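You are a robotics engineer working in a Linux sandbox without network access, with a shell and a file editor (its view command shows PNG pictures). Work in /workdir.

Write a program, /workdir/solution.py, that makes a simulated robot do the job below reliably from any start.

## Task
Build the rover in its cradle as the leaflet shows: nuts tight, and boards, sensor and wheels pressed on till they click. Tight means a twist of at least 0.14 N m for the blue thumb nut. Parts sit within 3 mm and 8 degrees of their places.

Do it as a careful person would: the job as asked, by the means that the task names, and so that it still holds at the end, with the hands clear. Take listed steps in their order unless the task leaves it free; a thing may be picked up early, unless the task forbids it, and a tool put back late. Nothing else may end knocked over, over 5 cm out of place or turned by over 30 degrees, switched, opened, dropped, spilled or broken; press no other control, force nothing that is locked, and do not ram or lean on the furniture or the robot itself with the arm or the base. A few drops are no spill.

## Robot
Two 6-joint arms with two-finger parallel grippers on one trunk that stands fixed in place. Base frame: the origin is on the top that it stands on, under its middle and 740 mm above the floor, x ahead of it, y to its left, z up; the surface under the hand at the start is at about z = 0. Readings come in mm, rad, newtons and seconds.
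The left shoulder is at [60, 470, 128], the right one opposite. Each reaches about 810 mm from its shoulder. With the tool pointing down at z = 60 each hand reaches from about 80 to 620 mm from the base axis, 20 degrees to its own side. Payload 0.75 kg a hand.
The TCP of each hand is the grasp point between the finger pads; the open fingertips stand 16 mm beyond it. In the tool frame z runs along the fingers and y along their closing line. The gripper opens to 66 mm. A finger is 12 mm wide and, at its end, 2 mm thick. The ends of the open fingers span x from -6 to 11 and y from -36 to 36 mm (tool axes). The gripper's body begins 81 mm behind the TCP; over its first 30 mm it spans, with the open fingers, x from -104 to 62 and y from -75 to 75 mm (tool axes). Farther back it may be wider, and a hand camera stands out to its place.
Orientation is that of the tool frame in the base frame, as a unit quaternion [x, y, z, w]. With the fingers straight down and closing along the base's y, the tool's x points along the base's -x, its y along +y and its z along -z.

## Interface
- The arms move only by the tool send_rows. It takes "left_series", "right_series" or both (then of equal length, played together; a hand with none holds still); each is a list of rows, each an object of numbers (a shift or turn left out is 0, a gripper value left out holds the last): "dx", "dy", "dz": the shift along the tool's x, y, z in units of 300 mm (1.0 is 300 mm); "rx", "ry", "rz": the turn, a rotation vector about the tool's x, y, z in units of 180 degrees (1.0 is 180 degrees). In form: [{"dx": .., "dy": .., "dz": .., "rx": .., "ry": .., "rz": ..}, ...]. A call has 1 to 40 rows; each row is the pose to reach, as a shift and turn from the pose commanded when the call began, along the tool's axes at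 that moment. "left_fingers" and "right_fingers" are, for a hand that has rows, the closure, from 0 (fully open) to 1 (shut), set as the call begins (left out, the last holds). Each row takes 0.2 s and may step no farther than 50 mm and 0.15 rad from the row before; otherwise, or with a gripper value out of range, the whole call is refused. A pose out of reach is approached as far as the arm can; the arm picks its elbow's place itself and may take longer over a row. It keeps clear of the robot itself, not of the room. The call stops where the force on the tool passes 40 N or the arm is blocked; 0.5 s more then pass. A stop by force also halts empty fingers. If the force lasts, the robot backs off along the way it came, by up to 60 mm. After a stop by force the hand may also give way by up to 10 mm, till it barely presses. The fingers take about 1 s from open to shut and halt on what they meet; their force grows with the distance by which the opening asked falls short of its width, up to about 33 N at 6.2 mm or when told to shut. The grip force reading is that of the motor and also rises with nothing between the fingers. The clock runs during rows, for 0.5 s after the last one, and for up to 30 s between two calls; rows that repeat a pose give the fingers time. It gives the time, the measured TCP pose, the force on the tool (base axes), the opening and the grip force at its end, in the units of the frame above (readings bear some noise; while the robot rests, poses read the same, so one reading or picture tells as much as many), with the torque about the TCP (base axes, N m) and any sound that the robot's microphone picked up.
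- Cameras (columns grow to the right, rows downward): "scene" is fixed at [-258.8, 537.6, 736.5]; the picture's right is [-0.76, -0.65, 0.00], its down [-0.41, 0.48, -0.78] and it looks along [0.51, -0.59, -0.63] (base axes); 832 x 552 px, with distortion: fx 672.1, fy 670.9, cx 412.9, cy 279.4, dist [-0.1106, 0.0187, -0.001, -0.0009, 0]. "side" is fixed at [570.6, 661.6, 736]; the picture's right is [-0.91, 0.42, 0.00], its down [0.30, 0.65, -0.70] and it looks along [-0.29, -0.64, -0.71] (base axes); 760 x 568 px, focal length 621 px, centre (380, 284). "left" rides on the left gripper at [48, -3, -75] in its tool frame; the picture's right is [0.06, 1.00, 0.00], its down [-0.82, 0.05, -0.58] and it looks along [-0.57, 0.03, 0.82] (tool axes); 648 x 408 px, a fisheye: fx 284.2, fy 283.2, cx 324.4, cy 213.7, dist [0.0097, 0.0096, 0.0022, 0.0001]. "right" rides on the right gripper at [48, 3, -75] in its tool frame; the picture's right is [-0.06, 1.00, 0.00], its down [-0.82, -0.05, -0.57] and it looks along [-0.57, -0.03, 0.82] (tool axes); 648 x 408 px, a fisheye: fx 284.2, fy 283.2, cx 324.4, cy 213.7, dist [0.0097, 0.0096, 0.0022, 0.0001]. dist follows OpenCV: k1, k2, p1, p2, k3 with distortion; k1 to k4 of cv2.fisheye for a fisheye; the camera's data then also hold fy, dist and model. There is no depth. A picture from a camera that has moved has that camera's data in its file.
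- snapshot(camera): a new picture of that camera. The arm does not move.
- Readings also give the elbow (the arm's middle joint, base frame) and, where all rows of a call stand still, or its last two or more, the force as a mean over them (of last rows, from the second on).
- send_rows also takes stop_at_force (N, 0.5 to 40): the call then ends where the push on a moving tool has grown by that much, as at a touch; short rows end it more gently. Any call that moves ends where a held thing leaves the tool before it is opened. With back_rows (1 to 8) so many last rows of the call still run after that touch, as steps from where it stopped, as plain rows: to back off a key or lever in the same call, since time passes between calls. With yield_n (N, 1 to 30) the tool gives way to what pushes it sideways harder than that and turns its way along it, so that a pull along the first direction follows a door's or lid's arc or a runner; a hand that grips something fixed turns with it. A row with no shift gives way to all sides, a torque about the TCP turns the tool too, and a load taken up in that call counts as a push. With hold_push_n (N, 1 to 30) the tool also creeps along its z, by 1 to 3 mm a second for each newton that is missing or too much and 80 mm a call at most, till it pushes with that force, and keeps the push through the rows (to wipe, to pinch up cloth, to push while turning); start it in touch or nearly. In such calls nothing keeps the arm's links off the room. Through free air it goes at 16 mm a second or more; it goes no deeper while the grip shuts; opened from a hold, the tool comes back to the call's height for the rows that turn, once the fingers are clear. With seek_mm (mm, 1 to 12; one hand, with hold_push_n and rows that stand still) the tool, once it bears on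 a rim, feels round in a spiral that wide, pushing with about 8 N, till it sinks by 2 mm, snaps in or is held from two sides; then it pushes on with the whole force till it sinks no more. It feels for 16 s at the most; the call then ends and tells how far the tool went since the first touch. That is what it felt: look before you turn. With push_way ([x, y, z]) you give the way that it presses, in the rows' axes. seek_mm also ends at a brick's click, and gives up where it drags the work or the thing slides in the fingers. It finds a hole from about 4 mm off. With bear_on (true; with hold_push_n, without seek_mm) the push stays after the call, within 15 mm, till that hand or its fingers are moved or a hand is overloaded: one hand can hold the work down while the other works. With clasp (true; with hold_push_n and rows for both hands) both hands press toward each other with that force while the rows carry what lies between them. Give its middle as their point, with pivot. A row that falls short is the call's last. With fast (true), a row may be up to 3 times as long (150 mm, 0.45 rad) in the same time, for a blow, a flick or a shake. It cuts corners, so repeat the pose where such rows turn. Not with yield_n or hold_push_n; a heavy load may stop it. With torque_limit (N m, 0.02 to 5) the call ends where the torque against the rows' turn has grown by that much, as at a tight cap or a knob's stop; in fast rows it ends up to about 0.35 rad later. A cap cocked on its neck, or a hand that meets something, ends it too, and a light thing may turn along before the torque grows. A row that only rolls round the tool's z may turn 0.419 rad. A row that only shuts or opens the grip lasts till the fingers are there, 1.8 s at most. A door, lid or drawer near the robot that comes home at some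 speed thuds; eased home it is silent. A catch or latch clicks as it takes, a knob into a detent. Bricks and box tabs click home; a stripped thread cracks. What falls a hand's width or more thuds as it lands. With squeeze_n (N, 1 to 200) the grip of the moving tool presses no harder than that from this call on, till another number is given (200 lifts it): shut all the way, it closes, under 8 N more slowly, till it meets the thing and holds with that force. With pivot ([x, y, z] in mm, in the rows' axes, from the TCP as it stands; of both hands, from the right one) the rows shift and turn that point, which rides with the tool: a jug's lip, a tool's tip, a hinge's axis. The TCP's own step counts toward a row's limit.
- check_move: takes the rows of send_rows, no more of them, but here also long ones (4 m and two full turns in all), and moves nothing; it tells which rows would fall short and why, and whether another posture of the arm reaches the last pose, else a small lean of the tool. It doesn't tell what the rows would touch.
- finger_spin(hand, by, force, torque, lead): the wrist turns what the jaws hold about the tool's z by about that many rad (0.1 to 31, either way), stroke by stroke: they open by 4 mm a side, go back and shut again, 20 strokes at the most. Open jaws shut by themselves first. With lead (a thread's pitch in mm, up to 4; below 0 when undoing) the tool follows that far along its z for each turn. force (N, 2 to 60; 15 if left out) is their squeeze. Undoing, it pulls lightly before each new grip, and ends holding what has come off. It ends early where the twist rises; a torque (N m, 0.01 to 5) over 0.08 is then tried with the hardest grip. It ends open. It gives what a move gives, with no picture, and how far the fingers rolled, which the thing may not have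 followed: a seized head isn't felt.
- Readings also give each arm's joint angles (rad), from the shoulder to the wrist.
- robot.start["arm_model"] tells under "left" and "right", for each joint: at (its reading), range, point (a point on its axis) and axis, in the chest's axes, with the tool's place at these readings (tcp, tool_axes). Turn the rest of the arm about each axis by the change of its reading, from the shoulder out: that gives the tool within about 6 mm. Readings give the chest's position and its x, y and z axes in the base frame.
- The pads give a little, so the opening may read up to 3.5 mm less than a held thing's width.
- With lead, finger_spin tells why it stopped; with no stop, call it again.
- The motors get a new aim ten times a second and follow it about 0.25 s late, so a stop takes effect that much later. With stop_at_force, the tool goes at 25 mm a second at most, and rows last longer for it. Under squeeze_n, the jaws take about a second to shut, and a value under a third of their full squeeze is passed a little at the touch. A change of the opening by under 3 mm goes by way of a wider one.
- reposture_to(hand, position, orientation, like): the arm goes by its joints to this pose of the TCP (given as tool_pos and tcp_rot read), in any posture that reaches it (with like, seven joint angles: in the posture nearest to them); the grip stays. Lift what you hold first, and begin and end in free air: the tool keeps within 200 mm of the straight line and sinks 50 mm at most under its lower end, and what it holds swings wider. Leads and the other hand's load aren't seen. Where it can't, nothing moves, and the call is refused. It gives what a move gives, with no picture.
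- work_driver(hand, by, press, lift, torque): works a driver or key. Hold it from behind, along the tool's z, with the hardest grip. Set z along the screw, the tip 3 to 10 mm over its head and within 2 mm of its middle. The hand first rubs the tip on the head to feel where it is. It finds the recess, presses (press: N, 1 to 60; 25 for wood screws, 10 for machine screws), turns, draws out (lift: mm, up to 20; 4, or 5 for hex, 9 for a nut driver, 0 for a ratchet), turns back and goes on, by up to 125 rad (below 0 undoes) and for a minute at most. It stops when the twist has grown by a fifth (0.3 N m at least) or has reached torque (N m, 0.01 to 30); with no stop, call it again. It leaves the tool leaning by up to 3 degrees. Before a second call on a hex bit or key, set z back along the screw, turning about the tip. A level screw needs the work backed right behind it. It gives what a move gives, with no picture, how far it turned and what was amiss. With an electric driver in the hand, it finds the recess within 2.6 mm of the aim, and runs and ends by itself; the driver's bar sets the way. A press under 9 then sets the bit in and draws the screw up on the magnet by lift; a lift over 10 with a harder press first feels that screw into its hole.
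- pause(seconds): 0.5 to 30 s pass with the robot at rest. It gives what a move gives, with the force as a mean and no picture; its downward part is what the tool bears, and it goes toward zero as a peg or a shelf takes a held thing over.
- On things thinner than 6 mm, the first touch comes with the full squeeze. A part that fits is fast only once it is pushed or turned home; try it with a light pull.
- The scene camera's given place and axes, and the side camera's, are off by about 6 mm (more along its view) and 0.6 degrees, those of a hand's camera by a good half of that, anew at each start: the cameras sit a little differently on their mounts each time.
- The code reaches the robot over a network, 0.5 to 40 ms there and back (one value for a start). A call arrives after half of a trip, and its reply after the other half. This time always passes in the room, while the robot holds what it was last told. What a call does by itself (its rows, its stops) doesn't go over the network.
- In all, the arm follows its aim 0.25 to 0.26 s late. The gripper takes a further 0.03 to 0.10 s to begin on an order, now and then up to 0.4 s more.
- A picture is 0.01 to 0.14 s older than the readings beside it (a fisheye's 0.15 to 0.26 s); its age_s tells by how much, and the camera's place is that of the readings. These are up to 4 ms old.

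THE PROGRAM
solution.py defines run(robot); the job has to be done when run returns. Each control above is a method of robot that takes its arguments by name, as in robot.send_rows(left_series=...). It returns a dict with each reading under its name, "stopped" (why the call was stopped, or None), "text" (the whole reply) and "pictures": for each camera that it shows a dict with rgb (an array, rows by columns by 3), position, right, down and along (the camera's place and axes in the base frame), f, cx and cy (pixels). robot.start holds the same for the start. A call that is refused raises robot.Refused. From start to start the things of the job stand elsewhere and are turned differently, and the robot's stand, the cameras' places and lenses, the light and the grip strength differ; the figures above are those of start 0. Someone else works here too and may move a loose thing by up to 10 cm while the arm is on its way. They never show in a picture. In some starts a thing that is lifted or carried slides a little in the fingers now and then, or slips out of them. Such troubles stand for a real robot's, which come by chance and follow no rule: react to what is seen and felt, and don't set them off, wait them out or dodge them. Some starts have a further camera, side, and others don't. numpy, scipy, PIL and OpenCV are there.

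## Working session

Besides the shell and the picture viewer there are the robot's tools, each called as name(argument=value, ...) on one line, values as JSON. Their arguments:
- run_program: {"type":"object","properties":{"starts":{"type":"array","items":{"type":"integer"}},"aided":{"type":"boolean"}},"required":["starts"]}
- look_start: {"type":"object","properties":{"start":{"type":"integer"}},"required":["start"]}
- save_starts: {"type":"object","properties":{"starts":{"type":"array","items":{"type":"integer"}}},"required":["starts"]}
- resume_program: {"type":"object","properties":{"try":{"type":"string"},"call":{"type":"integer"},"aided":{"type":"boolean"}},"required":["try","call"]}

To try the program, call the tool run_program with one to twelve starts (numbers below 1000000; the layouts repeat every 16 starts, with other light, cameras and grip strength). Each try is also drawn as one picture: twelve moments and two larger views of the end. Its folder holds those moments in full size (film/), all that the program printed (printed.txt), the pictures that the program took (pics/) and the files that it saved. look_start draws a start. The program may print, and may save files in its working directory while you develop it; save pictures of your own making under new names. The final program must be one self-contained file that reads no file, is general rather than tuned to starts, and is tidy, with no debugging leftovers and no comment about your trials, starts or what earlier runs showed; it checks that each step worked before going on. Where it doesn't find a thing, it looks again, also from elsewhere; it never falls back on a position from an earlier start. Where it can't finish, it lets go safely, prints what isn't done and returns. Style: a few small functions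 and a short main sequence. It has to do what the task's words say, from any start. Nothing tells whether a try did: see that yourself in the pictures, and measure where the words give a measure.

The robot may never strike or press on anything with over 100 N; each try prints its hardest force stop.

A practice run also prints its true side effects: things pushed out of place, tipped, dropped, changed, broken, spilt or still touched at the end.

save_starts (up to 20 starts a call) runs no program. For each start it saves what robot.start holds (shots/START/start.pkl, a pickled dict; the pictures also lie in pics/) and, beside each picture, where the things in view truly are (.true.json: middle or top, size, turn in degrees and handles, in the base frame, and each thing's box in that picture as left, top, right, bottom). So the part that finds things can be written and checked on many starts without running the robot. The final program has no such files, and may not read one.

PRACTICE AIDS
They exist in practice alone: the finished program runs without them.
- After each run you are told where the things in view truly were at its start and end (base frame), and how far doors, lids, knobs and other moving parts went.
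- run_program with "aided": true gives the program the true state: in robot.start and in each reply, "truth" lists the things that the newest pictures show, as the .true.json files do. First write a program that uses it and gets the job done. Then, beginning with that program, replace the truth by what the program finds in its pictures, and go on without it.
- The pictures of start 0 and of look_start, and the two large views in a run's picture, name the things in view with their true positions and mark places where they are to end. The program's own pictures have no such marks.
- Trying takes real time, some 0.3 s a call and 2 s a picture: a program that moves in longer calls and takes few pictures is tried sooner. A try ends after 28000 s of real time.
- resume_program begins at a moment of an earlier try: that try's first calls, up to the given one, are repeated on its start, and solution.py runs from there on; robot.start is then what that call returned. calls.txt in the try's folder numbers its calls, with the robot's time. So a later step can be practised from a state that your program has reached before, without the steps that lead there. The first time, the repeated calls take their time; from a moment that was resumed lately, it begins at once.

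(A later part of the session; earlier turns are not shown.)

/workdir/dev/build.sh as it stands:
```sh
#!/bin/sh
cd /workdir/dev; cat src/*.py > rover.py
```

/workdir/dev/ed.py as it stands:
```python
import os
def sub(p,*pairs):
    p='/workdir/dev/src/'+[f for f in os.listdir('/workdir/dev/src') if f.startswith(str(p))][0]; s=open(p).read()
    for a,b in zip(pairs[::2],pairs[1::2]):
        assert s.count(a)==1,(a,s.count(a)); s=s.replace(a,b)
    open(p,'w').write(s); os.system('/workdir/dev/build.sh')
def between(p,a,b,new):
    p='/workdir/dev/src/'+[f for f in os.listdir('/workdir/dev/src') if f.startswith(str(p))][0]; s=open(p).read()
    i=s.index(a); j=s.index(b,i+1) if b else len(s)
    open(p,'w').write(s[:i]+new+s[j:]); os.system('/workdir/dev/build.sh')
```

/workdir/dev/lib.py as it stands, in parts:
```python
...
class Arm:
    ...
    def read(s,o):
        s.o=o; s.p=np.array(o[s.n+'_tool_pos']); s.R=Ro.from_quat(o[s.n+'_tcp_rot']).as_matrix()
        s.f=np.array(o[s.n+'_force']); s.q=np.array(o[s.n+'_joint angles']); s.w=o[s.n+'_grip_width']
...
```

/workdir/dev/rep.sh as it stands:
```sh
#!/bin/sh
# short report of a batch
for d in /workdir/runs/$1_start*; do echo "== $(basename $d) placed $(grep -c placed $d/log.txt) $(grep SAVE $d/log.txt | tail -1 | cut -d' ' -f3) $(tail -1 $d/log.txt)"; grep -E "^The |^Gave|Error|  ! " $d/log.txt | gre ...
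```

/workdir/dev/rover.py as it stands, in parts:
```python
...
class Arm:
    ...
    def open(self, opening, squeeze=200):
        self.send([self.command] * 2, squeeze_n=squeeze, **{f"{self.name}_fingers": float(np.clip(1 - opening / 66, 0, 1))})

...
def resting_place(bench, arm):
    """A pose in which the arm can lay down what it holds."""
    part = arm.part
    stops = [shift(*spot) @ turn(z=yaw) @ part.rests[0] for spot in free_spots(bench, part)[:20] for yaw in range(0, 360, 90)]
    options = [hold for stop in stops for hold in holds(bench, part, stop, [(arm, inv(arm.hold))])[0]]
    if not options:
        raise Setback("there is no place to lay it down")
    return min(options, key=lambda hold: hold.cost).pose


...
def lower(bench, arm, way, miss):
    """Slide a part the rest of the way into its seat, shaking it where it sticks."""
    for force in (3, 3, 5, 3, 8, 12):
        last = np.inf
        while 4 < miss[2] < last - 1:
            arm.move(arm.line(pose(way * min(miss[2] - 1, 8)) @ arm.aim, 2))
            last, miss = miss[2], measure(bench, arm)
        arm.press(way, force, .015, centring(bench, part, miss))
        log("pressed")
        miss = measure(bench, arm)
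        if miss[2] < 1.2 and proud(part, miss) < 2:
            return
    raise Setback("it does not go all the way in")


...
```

run_program(starts=[0,1,9,10,11,14], aided=true)

```text
start 0: the program ran to its end; ended at 192 s after 88 calls; force stops 0; side effects: rv motor1 is still touched; picture: runs/042_start0/film.png
truly, at the start (base frame, mm): gear motor middle [257.0, 181.0, 11.0], turned 155.0 degrees; spacer sleeve middle [252.0, 122.0, 11.0], turned -116.0 degrees; gear motor middle [246.0, -209.0, 11.0], turned -27.0 degrees; spacer sleeve middle [195.0, 13.0, 11.0], turned 32.0 degrees; battery pack middle [138.0, 156.0, 9.0], turned 18.0 degrees; rover deck middle [489.0, 297.0, 12.0], turned -171.0 degrees; rover wheel middle [390.0, 135.0, 27.0], turned 0.0 degrees; blue thumb nut middle [430.0, -403.0, 7.0], turned -14.0 degrees; rover wheel middle [390.0, -255.0, 27.0], turned 0.0 degrees; blue thumb nut middle [512.0, -75.0, 7.0], turned -144.0 degrees; rover controller board middle [472.0, -173.0, 5.0], turned -146.0 degrees; motor shield middle [493.0, -333.0, 10.0], turned 145.0 degrees; distance sensor middle [418.0, 40.0, 14.0], turned -140.0 degrees; rover chassis middle [339.0, -60.0, 45.0], turned -90.0 degrees; rover leaflet middle [649.0, -95.0, 133.0], turned -90.0 degrees
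truly, at the end (base frame, mm): gear motor middle [257.0, 181.0, 11.0], turned 155.0 degrees; spacer sleeve middle [252.0, 122.0, 11.0], turned -116.0 degrees; gear motor middle [377.0, -110.0, 47.0], turned -148.0 degrees; spacer sleeve middle [195.0, 13.0, 11.0], turned 32.0 degrees; battery pack middle [138.0, 156.0, 9.0], turned 18.0 degrees; rover deck middle [489.0, 297.0, 12.0], turned -171.0 degrees; rover wheel middle [390.0, 135.0, 27.0], turned 0.0 degrees; blue thumb nut middle [430.0, -403.0, 7.0], turned -14.0 degrees; rover wheel middle [390.0, -255.0, 27.0], turned 0.0 degrees; blue thumb nut middle [512.0, -75.0, 7.0], turned -144.0 degrees; rover controller board middle [472.0, -173.0, 5.0], turned -146.0 degrees; motor shield middle [493.0, -333.0, 10.0], turned 145.0 degrees; distance sensor middle [418.0, 40.0, 14.0], turned -140.0 degrees; rover chassis middle [338.0, -60.0, 45.0], turned -90.0 degrees; rover leaflet middle [649.0, -95.0, 133.0], turned -90.0 degrees

start 1: the program ran to its end; ended at 209 s after 98 calls; force stops 0; side effects: rv motor1 is still touched; picture: runs/042_start1/film.png
truly, at the start (base frame, mm): gear motor middle [172.0, 85.0, 11.0], turned -145.0 degrees; spacer sleeve middle [196.0, -79.0, 11.0], turned -45.0 degrees; gear motor middle [157.0, -192.0, 11.0], turned 9.0 degrees; spacer sleeve middle [483.0, 79.0, 11.0], turned -44.0 degrees; battery pack middle [91.0, 8.0, 9.0], turned 155.0 degrees; rover deck middle [382.0, 359.0, 10.0], turned -126.0 degrees; rover wheel middle [390.0, 185.0, 27.0], turned 0.0 degrees; blue thumb nut middle [580.0, -146.0, 7.0], turned -177.0 degrees; rover wheel middle [390.0, -205.0, 27.0], turned 0.0 degrees; blue thumb nut middle [416.0,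 89.0, 7.0], turned -123.0 degrees; rover controller board middle [183.0, -296.0, 5.0], turned 17.0 degrees; motor shield middle [400.0, -117.0, 10.0], turned -163.0 degrees; distance sensor middle [459.0, 165.0, 14.0], turned 106.0 degrees; rover chassis middle [339.0, -10.0, 45.0], turned -90.0 degrees; rover leaflet middle [656.0, 113.0, 133.0], turned -90.0 degrees
truly, at the end (base frame, mm): gear motor middle [172.0, 85.0, 11.0], turned -145.0 degrees; spacer sleeve middle [196.0, -79.0, 11.0], turned -45.0 degrees; gear motor middle [377.0, -59.0, 49.0], turned -102.0 degrees; spacer sleeve middle [483.0, 79.0, 11.0], turned -44.0 degrees; battery pack middle [91.0, 8.0, 9.0], turned 155.0 degrees; rover deck middle [382.0, 359.0, 10.0], turned -126.0 degrees; rover wheel middle [390.0, 185.0, 27.0], turned 0.0 degrees; blue thumb nut middle [580.0, -146.0, 7.0], turned -177.0 degrees; rover wheel middle [390.0, -205.0, 27.0], turned 0.0 degrees; blue thumb nut middle [416.0, 89.0, 7.0], turned -123.0 degrees; rover controller board middle [183.0, -296.0, 5.0], turned 17.0 degrees; motor shield middle [400.0, -117.0, 10.0], turned -163.0 degrees; distance sensor middle [459.0, 165.0, 14.0], turned 106.0 degrees; rover chassis middle [338.0, -10.0, 45.0], turned -90.0 degrees; rover leaflet middle [656.0, 113.0, 133.0], turned -90.0 degrees

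start 9: the program ran to its end; ended at 196 s after 91 calls; force stops 0; side effects: rv motor1 is still touched; picture: runs/042_start9/film.png
truly, at the start (base frame, mm): gear motor middle [199.0, 142.0, 11.0], turned 146.0 degrees; spacer sleeve middle [501.0, -16.0, 11.0], turned 154.0 degrees; gear motor middle [258.0, -139.0, 11.0], turned 34.0 degrees; spacer sleeve middle [296.0, 317.0, 11.0], turned 36.0 degrees; battery pack middle [97.0, -24.0, 9.0], turned -7.0 degrees; rover deck middle [469.0, 296.0, 16.0], turned -19.0 degrees; rover wheel middle [390.0, 185.0, 27.0], turned 0.0 degrees; blue thumb nut middle [285.0, -222.0, 7.0], turned 109.0 degrees; rover wheel middle [390.0, -205.0, 27.0], turned 0.0 degrees; blue thumb nut middle [345.0, 126.0, 7.0], turned -65.0 degrees; rover controller board middle [304.0, -418.0, 5.0], turned 142.0 degrees; motor shield middle [351.0, -289.0, 10.0], turned -22.0 degrees; distance sensor middle [503.0, -210.0, 14.0], turned 129.0 degrees; rover chassis middle [339.0, -10.0, 45.0], turned -90.0 degrees; rover leaflet middle [641.0, -13.0, 133.0], turned -90.0 degrees
truly, at the end (base frame, mm): gear motor middle [199.0, 142.0, 11.0], turned 146.0 degrees; spacer sleeve middle [501.0, -16.0, 11.0], turned 154.0 degrees; gear motor middle [377.0, -59.0, 47.0], turned -146.0 degrees; spacer sleeve middle [296.0, 317.0, 11.0], turned 36.0 degrees; battery pack middle [97.0, -24.0, 9.0], turned -7.0 degrees; rover deck middle [469.0, 296.0, 16.0], turned -19.0 degrees; rover wheel middle [390.0, 185.0, 27.0], turned 0.0 degrees; blue thumb nut middle [285.0, -222.0, 7.0], turned 109.0 degrees; rover wheel middle [390.0, -205.0, 27.0], turned 0.0 degrees; blue thumb nut middle [345.0, 126.0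, 7.0], turned -65.0 degrees; rover controller board middle [304.0, -418.0, 5.0], turned 142.0 degrees; motor shield middle [351.0, -289.0, 10.0], turned -22.0 degrees; distance sensor middle [503.0, -210.0, 14.0], turned 129.0 degrees; rover chassis middle [338.0, -10.0, 45.0], turned -90.0 degrees; rover leaflet middle [641.0, -13.0, 133.0], turned -90.0 degrees

start 10: the program ran to its end; ended at 205 s after 96 calls; force stops 0; side effects: rv motor1 is still touched; picture: runs/042_start10/film.png
truly, at the start (base frame, mm): gear motor middle [154.0, 191.0, 11.0], turned -172.0 degrees; spacer sleeve middle [324.0, -43.0, 11.0], turned 175.0 degrees; gear motor middle [29.0, -201.0, 11.0], turned -10.0 degrees; spacer sleeve middle [39.0, 239.0, 11.0], turned 104.0 degrees; battery pack middle [-12.0, 108.0, 9.0], turned 17.0 degrees; rover deck middle [271.0, 341.0, 15.0], turned -27.0 degrees; rover wheel middle [240.0, 185.0, 27.0], turned 0.0 degrees; blue thumb nut middle [328.0, 140.0, 7.0], turned -57.0 degrees; rover wheel middle [240.0, -205.0, 27.0], turned 0.0 degrees; blue thumb nut middle [201.0, 136.0, 7.0], turned 162.0 degrees; rover controller board middle [15.0, -321.0, 5.0], turned -23.0 degrees; motor shield middle [145.0, -290.0, 10.0], turned -81.0 degrees; distance sensor middle [312.0, -332.0, 14.0], turned -127.0 degrees; rover chassis middle [189.0, -10.0, 45.0], turned -90.0 degrees; rover leaflet middle [478.0, 35.0, 133.0], turned -86.0 degrees
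truly, at the end (base frame, mm): gear motor middle [154.0, 191.0, 11.0], turned -172.0 degrees; spacer sleeve middle [324.0, -43.0, 11.0], turned 175.0 degrees; gear motor middle [226.0, -60.0, 50.0], turned -135.0 degrees; spacer sleeve middle [39.0, 239.0, 11.0], turned 104.0 degrees; battery pack middle [-12.0, 108.0, 9.0], turned 17.0 degrees; rover deck middle [271.0, 341.0, 15.0], turned -27.0 degrees; rover wheel middle [240.0, 185.0, 27.0], turned 0.0 degrees; blue thumb nut middle [328.0, 140.0, 7.0], turned -57.0 degrees; rover wheel middle [240.0, -205.0, 27.0], turned 0.0 degrees; blue thumb nut middle [201.0, 136.0, 7.0], turned 162.0 degrees; rover controller board middle [15.0, -321.0, 5.0], turned -23.0 degrees; motor shield middle [145.0, -290.0, 10.0], turned -81.0 degrees; distance sensor middle [312.0, -332.0, 14.0], turned -127.0 degrees; rover chassis middle [189.0, -10.0, 45.0], turned -90.0 degrees; rover leaflet middle [478.0, 35.0, 133.0], turned -86.0 degrees

start 11: the program ran to its end; ended at 201 s after 94 calls; force stops 0; side effects: rv motor1 is still touched; rv motor1 does not stay where it was left; picture: runs/042_start11/film.png
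truly, at the start (base frame, mm): gear motor middle [77.0, 247.0, 11.0], turned 166.0 degrees; spacer sleeve middle [20.0, 170.0, 11.0], turned 71.0 degrees; gear motor middle [49.0, -83.0, 11.0], turned -6.0 degrees; spacer sleeve middle [348.0, 171.0, 11.0], turned 27.0 degrees; battery pack middle [31.0, 310.0, 9.0], turned 79.0 degrees; rover deck middle [222.0, 399.0, 15.0], turned 150.0 degrees; rover wheel middle [240.0, 235.0, 27.0], turned 0.0 degrees; blue thumb nut middle [259.0, 137.0, 7.0], turned 112.0 degrees; rover wheel middle [240.0, -155.0, 27.0], turned 0.0 degrees; blue thumb nut middle [269.0, -204.0, 7.0], turned 11.0 degrees; rover controller board middle [-53.0, -254.0, 5.0], turned 28.0 degrees; motor shield middle [283.0, -335.0, 10.0], turned 32.0 degrees; distance sensor middle [297.0, -78.0, 14.0], turned -129.0 degrees; rover leaflet middle [495.0, -11.0, 133.0], turned -91.0 degrees; rover chassis middle [188.0, 40.0, 45.0], turned -90.0 degrees
truly, at the end (base frame, mm): gear motor middle [77.0, 247.0, 11.0], turned 166.0 degrees; spacer sleeve middle [20.0, 170.0, 11.0], turned 71.0 degrees; gear motor middle [226.0, -10.0, 49.0], turned -153.0 degrees; spacer sleeve middle [348.0, 171.0, 11.0], turned 27.0 degrees; battery pack middle [31.0, 310.0, 9.0], turned 79.0 degrees; rover deck middle [222.0, 399.0, 15.0], turned 150.0 degrees; rover wheel middle [240.0, 235.0, 27.0], turned 0.0 degrees; blue thumb nut middle [259.0, 137.0, 7.0], turned 112.0 degrees; rover wheel middle [240.0, -155.0, 27.0], turned 0.0 degrees; blue thumb nut middle [269.0, -204.0, 7.0], turned 11.0 degrees; rover controller board middle [-53.0, -254.0, 5.0], turned 28.0 degrees; motor shield middle [283.0, -335.0, 10.0], turned 32.0 degrees; distance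 sensor middle [297.0, -78.0, 14.0], turned -129.0 degrees; rover chassis middle [188.0, 40.0, 45.0], turned -90.0 degrees; rover leaflet middle [495.0, -11.0, 133.0], turned -91.0 degrees

start 14: the program ran to its end; ended at 201 s after 92 calls; force stops 0; side effects: rv motor1 is still touched; picture: runs/042_start14/film.png
truly, at the start (base frame, mm): gear motor middle [282.0, 181.0, 11.0], turned 169.0 degrees; spacer sleeve middle [474.0, 92.0, 11.0], turned -45.0 degrees; gear motor middle [265.0, -167.0, 11.0], turned -26.0 degrees; spacer sleeve middle [454.0, -148.0, 11.0], turned 49.0 degrees; battery pack middle [390.0, 132.0, 9.0], turned -101.0 degrees; rover deck middle [285.0, 306.0, 7.0], turned 18.0 degrees; rover wheel middle [390.0, 185.0, 27.0], turned 0.0 degrees; blue thumb nut middle [322.0, -257.0, 7.0], turned 114.0 degrees; rover wheel middle [390.0, -205.0, 27.0], turned 0.0 degrees; blue thumb nut middle [157.0, -28.0, 7.0], turned 164.0 degrees; rover controller board middle [296.0, -379.0, 5.0], turned 141.0 degrees; motor shield middle [149.0, -301.0, 10.0], turned -23.0 degrees; distance sensor middle [477.0, -95.0, 14.0], turned 46.0 degrees; rover chassis middle [339.0, -10.0, 45.0], turned -90.0 degrees; rover leaflet middle [647.0, -15.0, 133.0], turned -95.0 degrees
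truly, at the end (base frame, mm): gear motor middle [282.0, 181.0, 11.0], turned 169.0 degrees; spacer sleeve middle [474.0, 92.0, 11.0], turned -45.0 degrees; gear motor middle [376.0, -60.0, 50.0], turned -137.0 degrees; spacer sleeve middle [454.0, -148.0, 11.0], turned 49.0 degrees; battery pack middle [390.0, 132.0, 9.0], turned -101.0 degrees; rover deck middle [285.0, 306.0, 7.0], turned 18.0 degrees; rover wheel middle [390.0, 185.0, 27.0], turned 0.0 degrees; blue thumb nut middle [322.0, -257.0, 7.0], turned 114.0 degrees; rover wheel middle [390.0, -205.0, 27.0], turned 0.0 degrees; blue thumb nut middle [157.0, -28.0, 7.0], turned 164.0 degrees; rover controller board middle [296.0, -379.0, 5.0], turned 141.0 degrees; motor shield middle [149.0, -301.0, 10.0], turned -23.0 degrees; distance sensor middle [477.0, -95.0, 14.0], turned 46.0 degrees; rover chassis middle [338.0, -10.0, 45.0], turned -90.0 degrees; rover leaflet middle [647.0, -15.0, 133.0], turned -95.0 degrees
```

```bash
/workdir/dev/rep.sh 042
```

```text
== 042_start0 placed 0 t=176 real 175 cpu 32
      1 NameError: name 'part' is not defined. Did you mean: 'Part'?
== 042_start1 placed 0 t=184 real 181 cpu 30
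      1 NameError: name 'part' is not defined. Did you mean: 'Part'?
== 042_start10 placed 0 t=184 real 182 cpu 31
      1 NameError: name 'part' is not defined. Did you mean: 'Part'?
== 042_start11 placed 0 t=188 real 167 cpu 31
      1 NameError: name 'part' is not defined. Did you mean: 'Part'?
== 042_start14 placed 0 t=188 real 162 cpu 31
      1 NameError: name 'part' is not defined. Did you mean: 'Part'?
== 042_start9 placed 0 t=178 real 168 cpu 30
      1 NameError: name 'part' is not defined. Did you mean: 'Part'?
```

```bash
cd /workdir/dev; cat > chk.py <<'E'
import symtable,builtins,sys,ast,re
src=open(sys.argv[1]).read(); top=symtable.symtable(src,'f','exec'); G={s.get_name() for s in top.get_symbols() if s.is_assigned() or s.is_imported() or s.is_namespace()}
def walk(t):
    for s in t.get_symbols():
        if s.is_global() and s.is_referenced() and s.get_name() not in G and not hasattr(builtins,s.get_name()): print('UNDEFINED',t.get_name(),s.get_name())
    for c in t.get_children(): walk(c)
G.add('log'); walk(top); tree=ast.parse(src); F={}
for n in ast.walk(tree):
    if isinstance(n,ast.FunctionDef): m=bool(n.args.args and n.args.args[0].arg=='self'); F[n.name,m]=(len(n.args.args)-m-len(n.args.defaults),len(n.args.args)-m)
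for n in ast.walk(tree):
    if isinstance(n,ast.Call) and not any(isinstance(a,ast.Starred) for a in n.args):
        k=(n.func.id,False) if isinstance(n.func,ast.Name) else (n.func.attr,True) if isinstance(n.func,ast.Attribute) and ast.unparse(n.func.value) not in('np','cv2') else None
        if k in F and not (len(n.args)<=F[k][1] and F[k][0]<=len(n.args)+len(n.keywords)): print('ARGS',n.lineno,k)
for name in G|{k[0] for k in F}:
    if len(re.findall(r'\b'+name+r'\b',src))==1 and name not in('__init__','log'): print('UNUSED',name)
E
echo 'python3 chk.py rover.py' >> build.sh; ./build.sh; python3 - <<'E'
from ed import *
sub(7,'''    for force in (3, 3, 5, 3, 8, 12):''','''    part = arm.part
    for force in (3, 3, 5, 3, 8, 12):''')
E
echo ---; grep -h miss ../runs/042_start{1,10}/log.txt | cut -c1-100; rm -rf ../runs/042_* ../runs/00[2367]_* ../runs/0{09,10,11,12,19,20,21,22,23,25,26,27,28}_*
```

```text
UNDEFINED lower part
ARGS 318 ('cast', True)
ARGS 225 ('cast', True)
ARGS 318 ('cast', True)
ARGS 225 ('cast', True)
---
86/36 miss [0.6 -0.2 24.1 1.1 0.1 -0.3] 0.73 0.94 [0.2 0.3 -0.1 -0.9 -0.0 0.4]
88/37 miss [1.6 -2.0 9.9 -0.5 -1.8 0.3] 0.68 0.93 [-0.9 -0.1 1.4 -0.5 -2.0 0.1]
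90/38 miss [-0.3 1.5 9.9 0.5 1.9 -0.3] 0.76 0.95 [0.2 0.2 -0.1 -1.0 -0.0 0.3]
92/39 miss [2.1 -0.1 4.9 -0.3 -2.4 0.3] 0.73 0.91 [-1.1 -0.1 1.6 -0.8 -2.4 -0.1]
94/40 miss [-1.3 0.6 13.4 0.0 2.8 -0.6] 0.73 0.96 [0.5 0.2 -0.6 -0.8 0.5 0.3]
96/41 miss [0.1 0.8 10.4 -0.0 -0.5 -0.2] 0.70 0.93 [0.3 0.2 -0.2 -0.9 0.1 0.4]
98/42 miss [0.5 -0.6 1.6 -0.9 -1.8 0.3] 0.77 0.93 [-0.6 -0.2 1.1 -0.5 -1.6 0.1]
    lower(bench, arm, way, miss)
    arm.press(way, force, .015, centring(bench, part, miss))
86/37 miss [1.5 1.0 24.5 1.1 -1.1 -0.3] 0.76 0.93 [-0.6 0.3 0.8 -0.9 -1.1 0.2]
88/38 miss [0.5 -0.0 13.0 0.6 0.6 -0.5] 0.75 0.94 [-0.2 0.6 0.3 -1.5 -0.5 0.4]
90/39 miss [1.8 1.2 9.7 -0.3 -0.0 0.1] 0.75 0.92 [-0.3 0.4 0.4 -0.9 -0.6 0.2]
92/40 miss [1.4 1.2 9.8 0.1 -0.5 0.0] 0.74 0.92 [-0.5 0.3 0.6 -0.9 -1.0 0.1]
94/41 miss [-0.1 0.2 9.7 0.5 0.4 -0.0] 0.81 0.96 [-0.3 0.5 0.3 -1.3 -0.6 0.2]
96/42 miss [-0.8 -0.2 3.7 -0.4 0.7 0.4] 0.70 0.92 [-0.3 0.4 0.3 -1.1 -0.6 0.1]
    lower(bench, arm, way, miss)
    arm.press(way, force, .015, centring(bench, part, miss))
```

run_program(starts=[0,9,10,11], aided=true)

```text
start 0: the program ran to its end; ended at 1499 s after 685 calls; force stops 0; side effects: none; picture: runs/043_start0/film.png
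truly, at the start (base frame, mm): gear motor middle [257.0, 181.0, 11.0], turned 155.0 degrees; spacer sleeve middle [252.0, 122.0, 11.0], turned -116.0 degrees; gear motor middle [246.0, -209.0, 11.0], turned -27.0 degrees; spacer sleeve middle [195.0, 13.0, 11.0], turned 32.0 degrees; battery pack middle [138.0, 156.0, 9.0], turned 18.0 degrees; rover deck middle [489.0, 297.0, 12.0], turned -171.0 degrees; rover wheel middle [390.0, 135.0, 27.0], turned 0.0 degrees; blue thumb nut middle [430.0, -403.0, 7.0], turned -14.0 degrees; rover wheel middle [390.0, -255.0, 27.0], turned 0.0 degrees; blue thumb nut middle [512.0, -75.0, 7.0], turned -144.0 degrees; rover controller board middle [472.0, -173.0, 5.0], turned -146.0 degrees; motor shield middle [493.0, -333.0, 10.0], turned 145.0 degrees; distance sensor middle [418.0, 40.0, 14.0], turned -140.0 degrees; rover chassis middle [339.0, -60.0, 45.0], turned -90.0 degrees; rover leaflet middle [649.0, -95.0, 133.0], turned -90.0 degrees
truly, at the end (base frame, mm): gear motor middle [376.0, -11.0, 45.0], turned 91.0 degrees; spacer sleeve middle [407.0, -60.0, 45.0], turned -175.0 degrees; gear motor middle [377.0, -110.0, 45.0], turned 89.0 degrees; spacer sleeve middle [292.0, -60.0, 45.0], turned -131.0 degrees; battery pack middle [350.0, -60.0, 43.0], turned -90.0 degrees; rover deck middle [349.0, -61.0, 63.0], turned -90.0 degrees; rover wheel middle [398.0, 8.0, 45.0], turned 2.0 degrees; blue thumb nut middle [292.0, -60.0, 68.0], turned 73.0 degrees; rover wheel middle [398.0, -128.0, 45.0], turned 1.0 degrees; blue thumb nut middle [408.0, -60.0, 68.0], turned -152.0 degrees; rover controller board middle [350.0, -61.0, 71.0], turned -90.0 degrees; motor shield middle [349.0, -61.0, 80.0], turned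 -90.0 degrees; distance sensor middle [266.0, -60.0, 48.0], turned -90.0 degrees; rover chassis middle [338.0, -60.0, 45.0], turned -90.0 degrees

start 9: the program ran to its end; ended at 1334 s after 574 calls; force stops 0; side effects: none; picture: runs/043_start9/film.png
truly, at the start (base frame, mm): gear motor middle [199.0, 142.0, 11.0], turned 146.0 degrees; spacer sleeve middle [501.0, -16.0, 11.0], turned 154.0 degrees; gear motor middle [258.0, -139.0, 11.0], turned 34.0 degrees; spacer sleeve middle [296.0, 317.0, 11.0], turned 36.0 degrees; battery pack middle [97.0, -24.0, 9.0], turned -7.0 degrees; rover deck middle [469.0, 296.0, 16.0], turned -19.0 degrees; rover wheel middle [390.0, 185.0, 27.0], turned 0.0 degrees; blue thumb nut middle [285.0, -222.0, 7.0], turned 109.0 degrees; rover wheel middle [390.0, -205.0, 27.0], turned 0.0 degrees; blue thumb nut middle [345.0, 126.0, 7.0], turned -65.0 degrees; rover controller board middle [304.0, -418.0, 5.0], turned 142.0 degrees; motor shield middle [351.0, -289.0, 10.0], turned -22.0 degrees; distance sensor middle [503.0, -210.0, 14.0], turned 129.0 degrees; rover chassis middle [339.0, -10.0, 45.0], turned -90.0 degrees; rover leaflet middle [641.0, -13.0, 133.0], turned -90.0 degrees
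truly, at the end (base frame, mm): gear motor middle [380.0, 37.0, 52.0], turned -103.0 degrees; spacer sleeve middle [293.0, -7.0, 48.0], turned 81.0 degrees; gear motor middle [375.0, -62.0, 46.0], turned 77.0 degrees; spacer sleeve middle [409.0, -14.0, 49.0], turned 121.0 degrees; battery pack middle [351.0, -11.0, 47.0], turned -93.0 degrees; rover deck middle [351.0, -12.0, 67.0], turned -93.0 degrees; rover wheel middle [390.0, 185.0, 27.0], turned 0.0 degrees; blue thumb nut middle [409.0, -15.0, 72.0], turned -138.0 degrees; rover wheel middle [390.0, -205.0, 27.0], turned 0.0 degrees; blue thumb nut middle [293.0, -9.0, 71.0], turned 40.0 degrees; rover controller board middle [304.0, -418.0, 5.0], turned 142.0 degrees; motor shield middle [351.0, -289.0, 10.0], turned -22.0 degrees; distance sensor middle [503.0, -210.0, 14.0], turned 129.0 degrees

start 10: the program ran to its end; ended at 1545 s after 712 calls; force stops 0; side effects: none; picture: runs/043_start10/film.png
truly, at the start (base frame, mm): gear motor middle [154.0, 191.0, 11.0], turned -172.0 degrees; spacer sleeve middle [324.0, -43.0, 11.0], turned 175.0 degrees; gear motor middle [29.0, -201.0, 11.0], turned -10.0 degrees; spacer sleeve middle [39.0, 239.0, 11.0], turned 104.0 degrees; battery pack middle [-12.0, 108.0, 9.0], turned 17.0 degrees; rover deck middle [271.0, 341.0, 15.0], turned -27.0 degrees; rover wheel middle [240.0, 185.0, 27.0], turned 0.0 degrees; blue thumb nut middle [328.0, 140.0, 7.0], turned -57.0 degrees; rover wheel middle [240.0, -205.0, 27.0], turned 0.0 degrees; blue thumb nut middle [201.0, 136.0, 7.0], turned 162.0 degrees; rover controller board middle [15.0, -321.0, 5.0], turned -23.0 degrees; motor shield middle [145.0, -290.0, 10.0], turned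 -81.0 degrees; distance sensor middle [312.0, -332.0, 14.0], turned -127.0 degrees; rover chassis middle [189.0, -10.0, 45.0], turned -90.0 degrees; rover leaflet middle [478.0, 35.0, 133.0], turned -86.0 degrees
truly, at the end (base frame, mm): gear motor middle [227.0, 39.0, 45.0], turned 91.0 degrees; spacer sleeve middle [142.0, -10.0, 45.0], turned 160.0 degrees; gear motor middle [227.0, -60.0, 45.0], turned 90.0 degrees; spacer sleeve middle [258.0, -10.0, 45.0], turned -30.0 degrees; battery pack middle [199.0, -10.0, 43.0], turned 90.0 degrees; rover deck middle [200.0, -11.0, 63.0], turned -90.0 degrees; rover wheel middle [248.0, 58.0, 45.0], turned 2.0 degrees; blue thumb nut middle [142.0, -10.0, 68.0], turned -157.0 degrees; rover wheel middle [248.0, -78.0, 45.0], turned 2.0 degrees; blue thumb nut middle [258.0, -10.0, 68.0], turned -62.0 degrees; rover controller board middle [201.0, -11.0, 71.0], turned -90.0 degrees; motor shield middle [200.0, -11.0, 80.0], turned -90.0 degrees; distance sensor middle [116.0, -10.0, 48.0], turned -90.0 degrees; rover leaflet middle [478.0, 35.0, 133.0], turned -86.0 degrees

start 11: the program ran to its end; ended at 1533 s after 698 calls; force stops 0; side effects: none; picture: runs/043_start11/film.png
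truly, at the start (base frame, mm): gear motor middle [77.0, 247.0, 11.0], turned 166.0 degrees; spacer sleeve middle [20.0, 170.0, 11.0], turned 71.0 degrees; gear motor middle [49.0, -83.0, 11.0], turned -6.0 degrees; spacer sleeve middle [348.0, 171.0, 11.0], turned 27.0 degrees; battery pack middle [31.0, 310.0, 9.0], turned 79.0 degrees; rover deck middle [222.0, 399.0, 15.0], turned 150.0 degrees; rover wheel middle [240.0, 235.0, 27.0], turned 0.0 degrees; blue thumb nut middle [259.0, 137.0, 7.0], turned 112.0 degrees; rover wheel middle [240.0, -155.0, 27.0], turned 0.0 degrees; blue thumb nut middle [269.0, -204.0, 7.0], turned 11.0 degrees; rover controller board middle [-53.0, -254.0, 5.0], turned 28.0 degrees; motor shield middle [283.0, -335.0, 10.0], turned 32.0 degrees; distance sensor middle [297.0, -78.0, 14.0], turned -129.0 degrees; rover leaflet middle [495.0, -11.0, 133.0], turned -91.0 degrees; rover chassis middle [188.0, 40.0, 45.0], turned -90.0 degrees
truly, at the end (base frame, mm): gear motor middle [227.0, 89.0, 45.0], turned 91.0 degrees; spacer sleeve middle [257.0, 39.0, 45.0], turned -79.0 degrees; gear motor middle [226.0, -10.0, 45.0], turned 89.0 degrees; spacer sleeve middle [142.0, 41.0, 45.0], turned 174.0 degrees; battery pack middle [199.0, 40.0, 43.0], turned 89.0 degrees; rover deck middle [200.0, 39.0, 63.0], turned -91.0 degrees; rover wheel middle [249.0, 107.0, 45.0], turned 1.0 degrees; blue thumb nut middle [142.0, 40.0, 68.0], turned 81.0 degrees; rover wheel middle [247.0, -29.0, 45.0], turned 1.0 degrees; blue thumb nut middle [258.0, 39.0, 68.0], turned -140.0 degrees; rover controller board middle [201.0, 39.0, 71.0], turned -91.0 degrees; motor shield middle [200.0, 39.0, 80.0], turned -91.0 degrees; distance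 sensor middle [116.0, 40.0, 48.0], turned -91.0 degrees; rover chassis middle [188.0, 40.0, 45.0], turned -90.0 degrees
```

```bash
/workdir/dev/rep.sh 043
```

```text
== 043_start0 placed 13 t=1491 real 1339 cpu 110
      1 The rover is built.
== 043_start10 placed 13 t=1537 real 1388 cpu 110
      1 The rover is built.
== 043_start11 placed 13 t=1524 real 1364 cpu 108
      1   ! 631 send_rows {'heard': 'snap, pop'}
      1 The rover is built.
== 043_start9 placed 7 t=888 real 1172 cpu 135
      1   ! 534 send_rows {'stopped': 'stopped in row 40 (right hand): the held thing left the tool; the commanded pose is now the measured one'}
      1 The rear nut: the right arm was stopped.
      1   ! 535 reposture_to {'stopped': 'stopped (right hand): the held thing left the tool; the commanded pose is now the measured one', 'stopped (right han
      4 The rear nut: no arm can bring it to its place.
      1 Gave up: the rear nut could not be mounted. Not done: rear nut, sensor, controller, shield, right wheel, left wheel.
```

```bash
cd /workdir && wc -l dev/src/*.py dev/rover.py
```

```text
   169 dev/src/1_geometry.py
   188 dev/src/2_view.py
   160 dev/src/3_parts.py
   215 dev/src/4_arm.py
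   154 dev/src/5_bench.py
    98 dev/src/6_plan.py
   260 dev/src/7_skills.py
  1244 dev/rover.py
  2488 total
```

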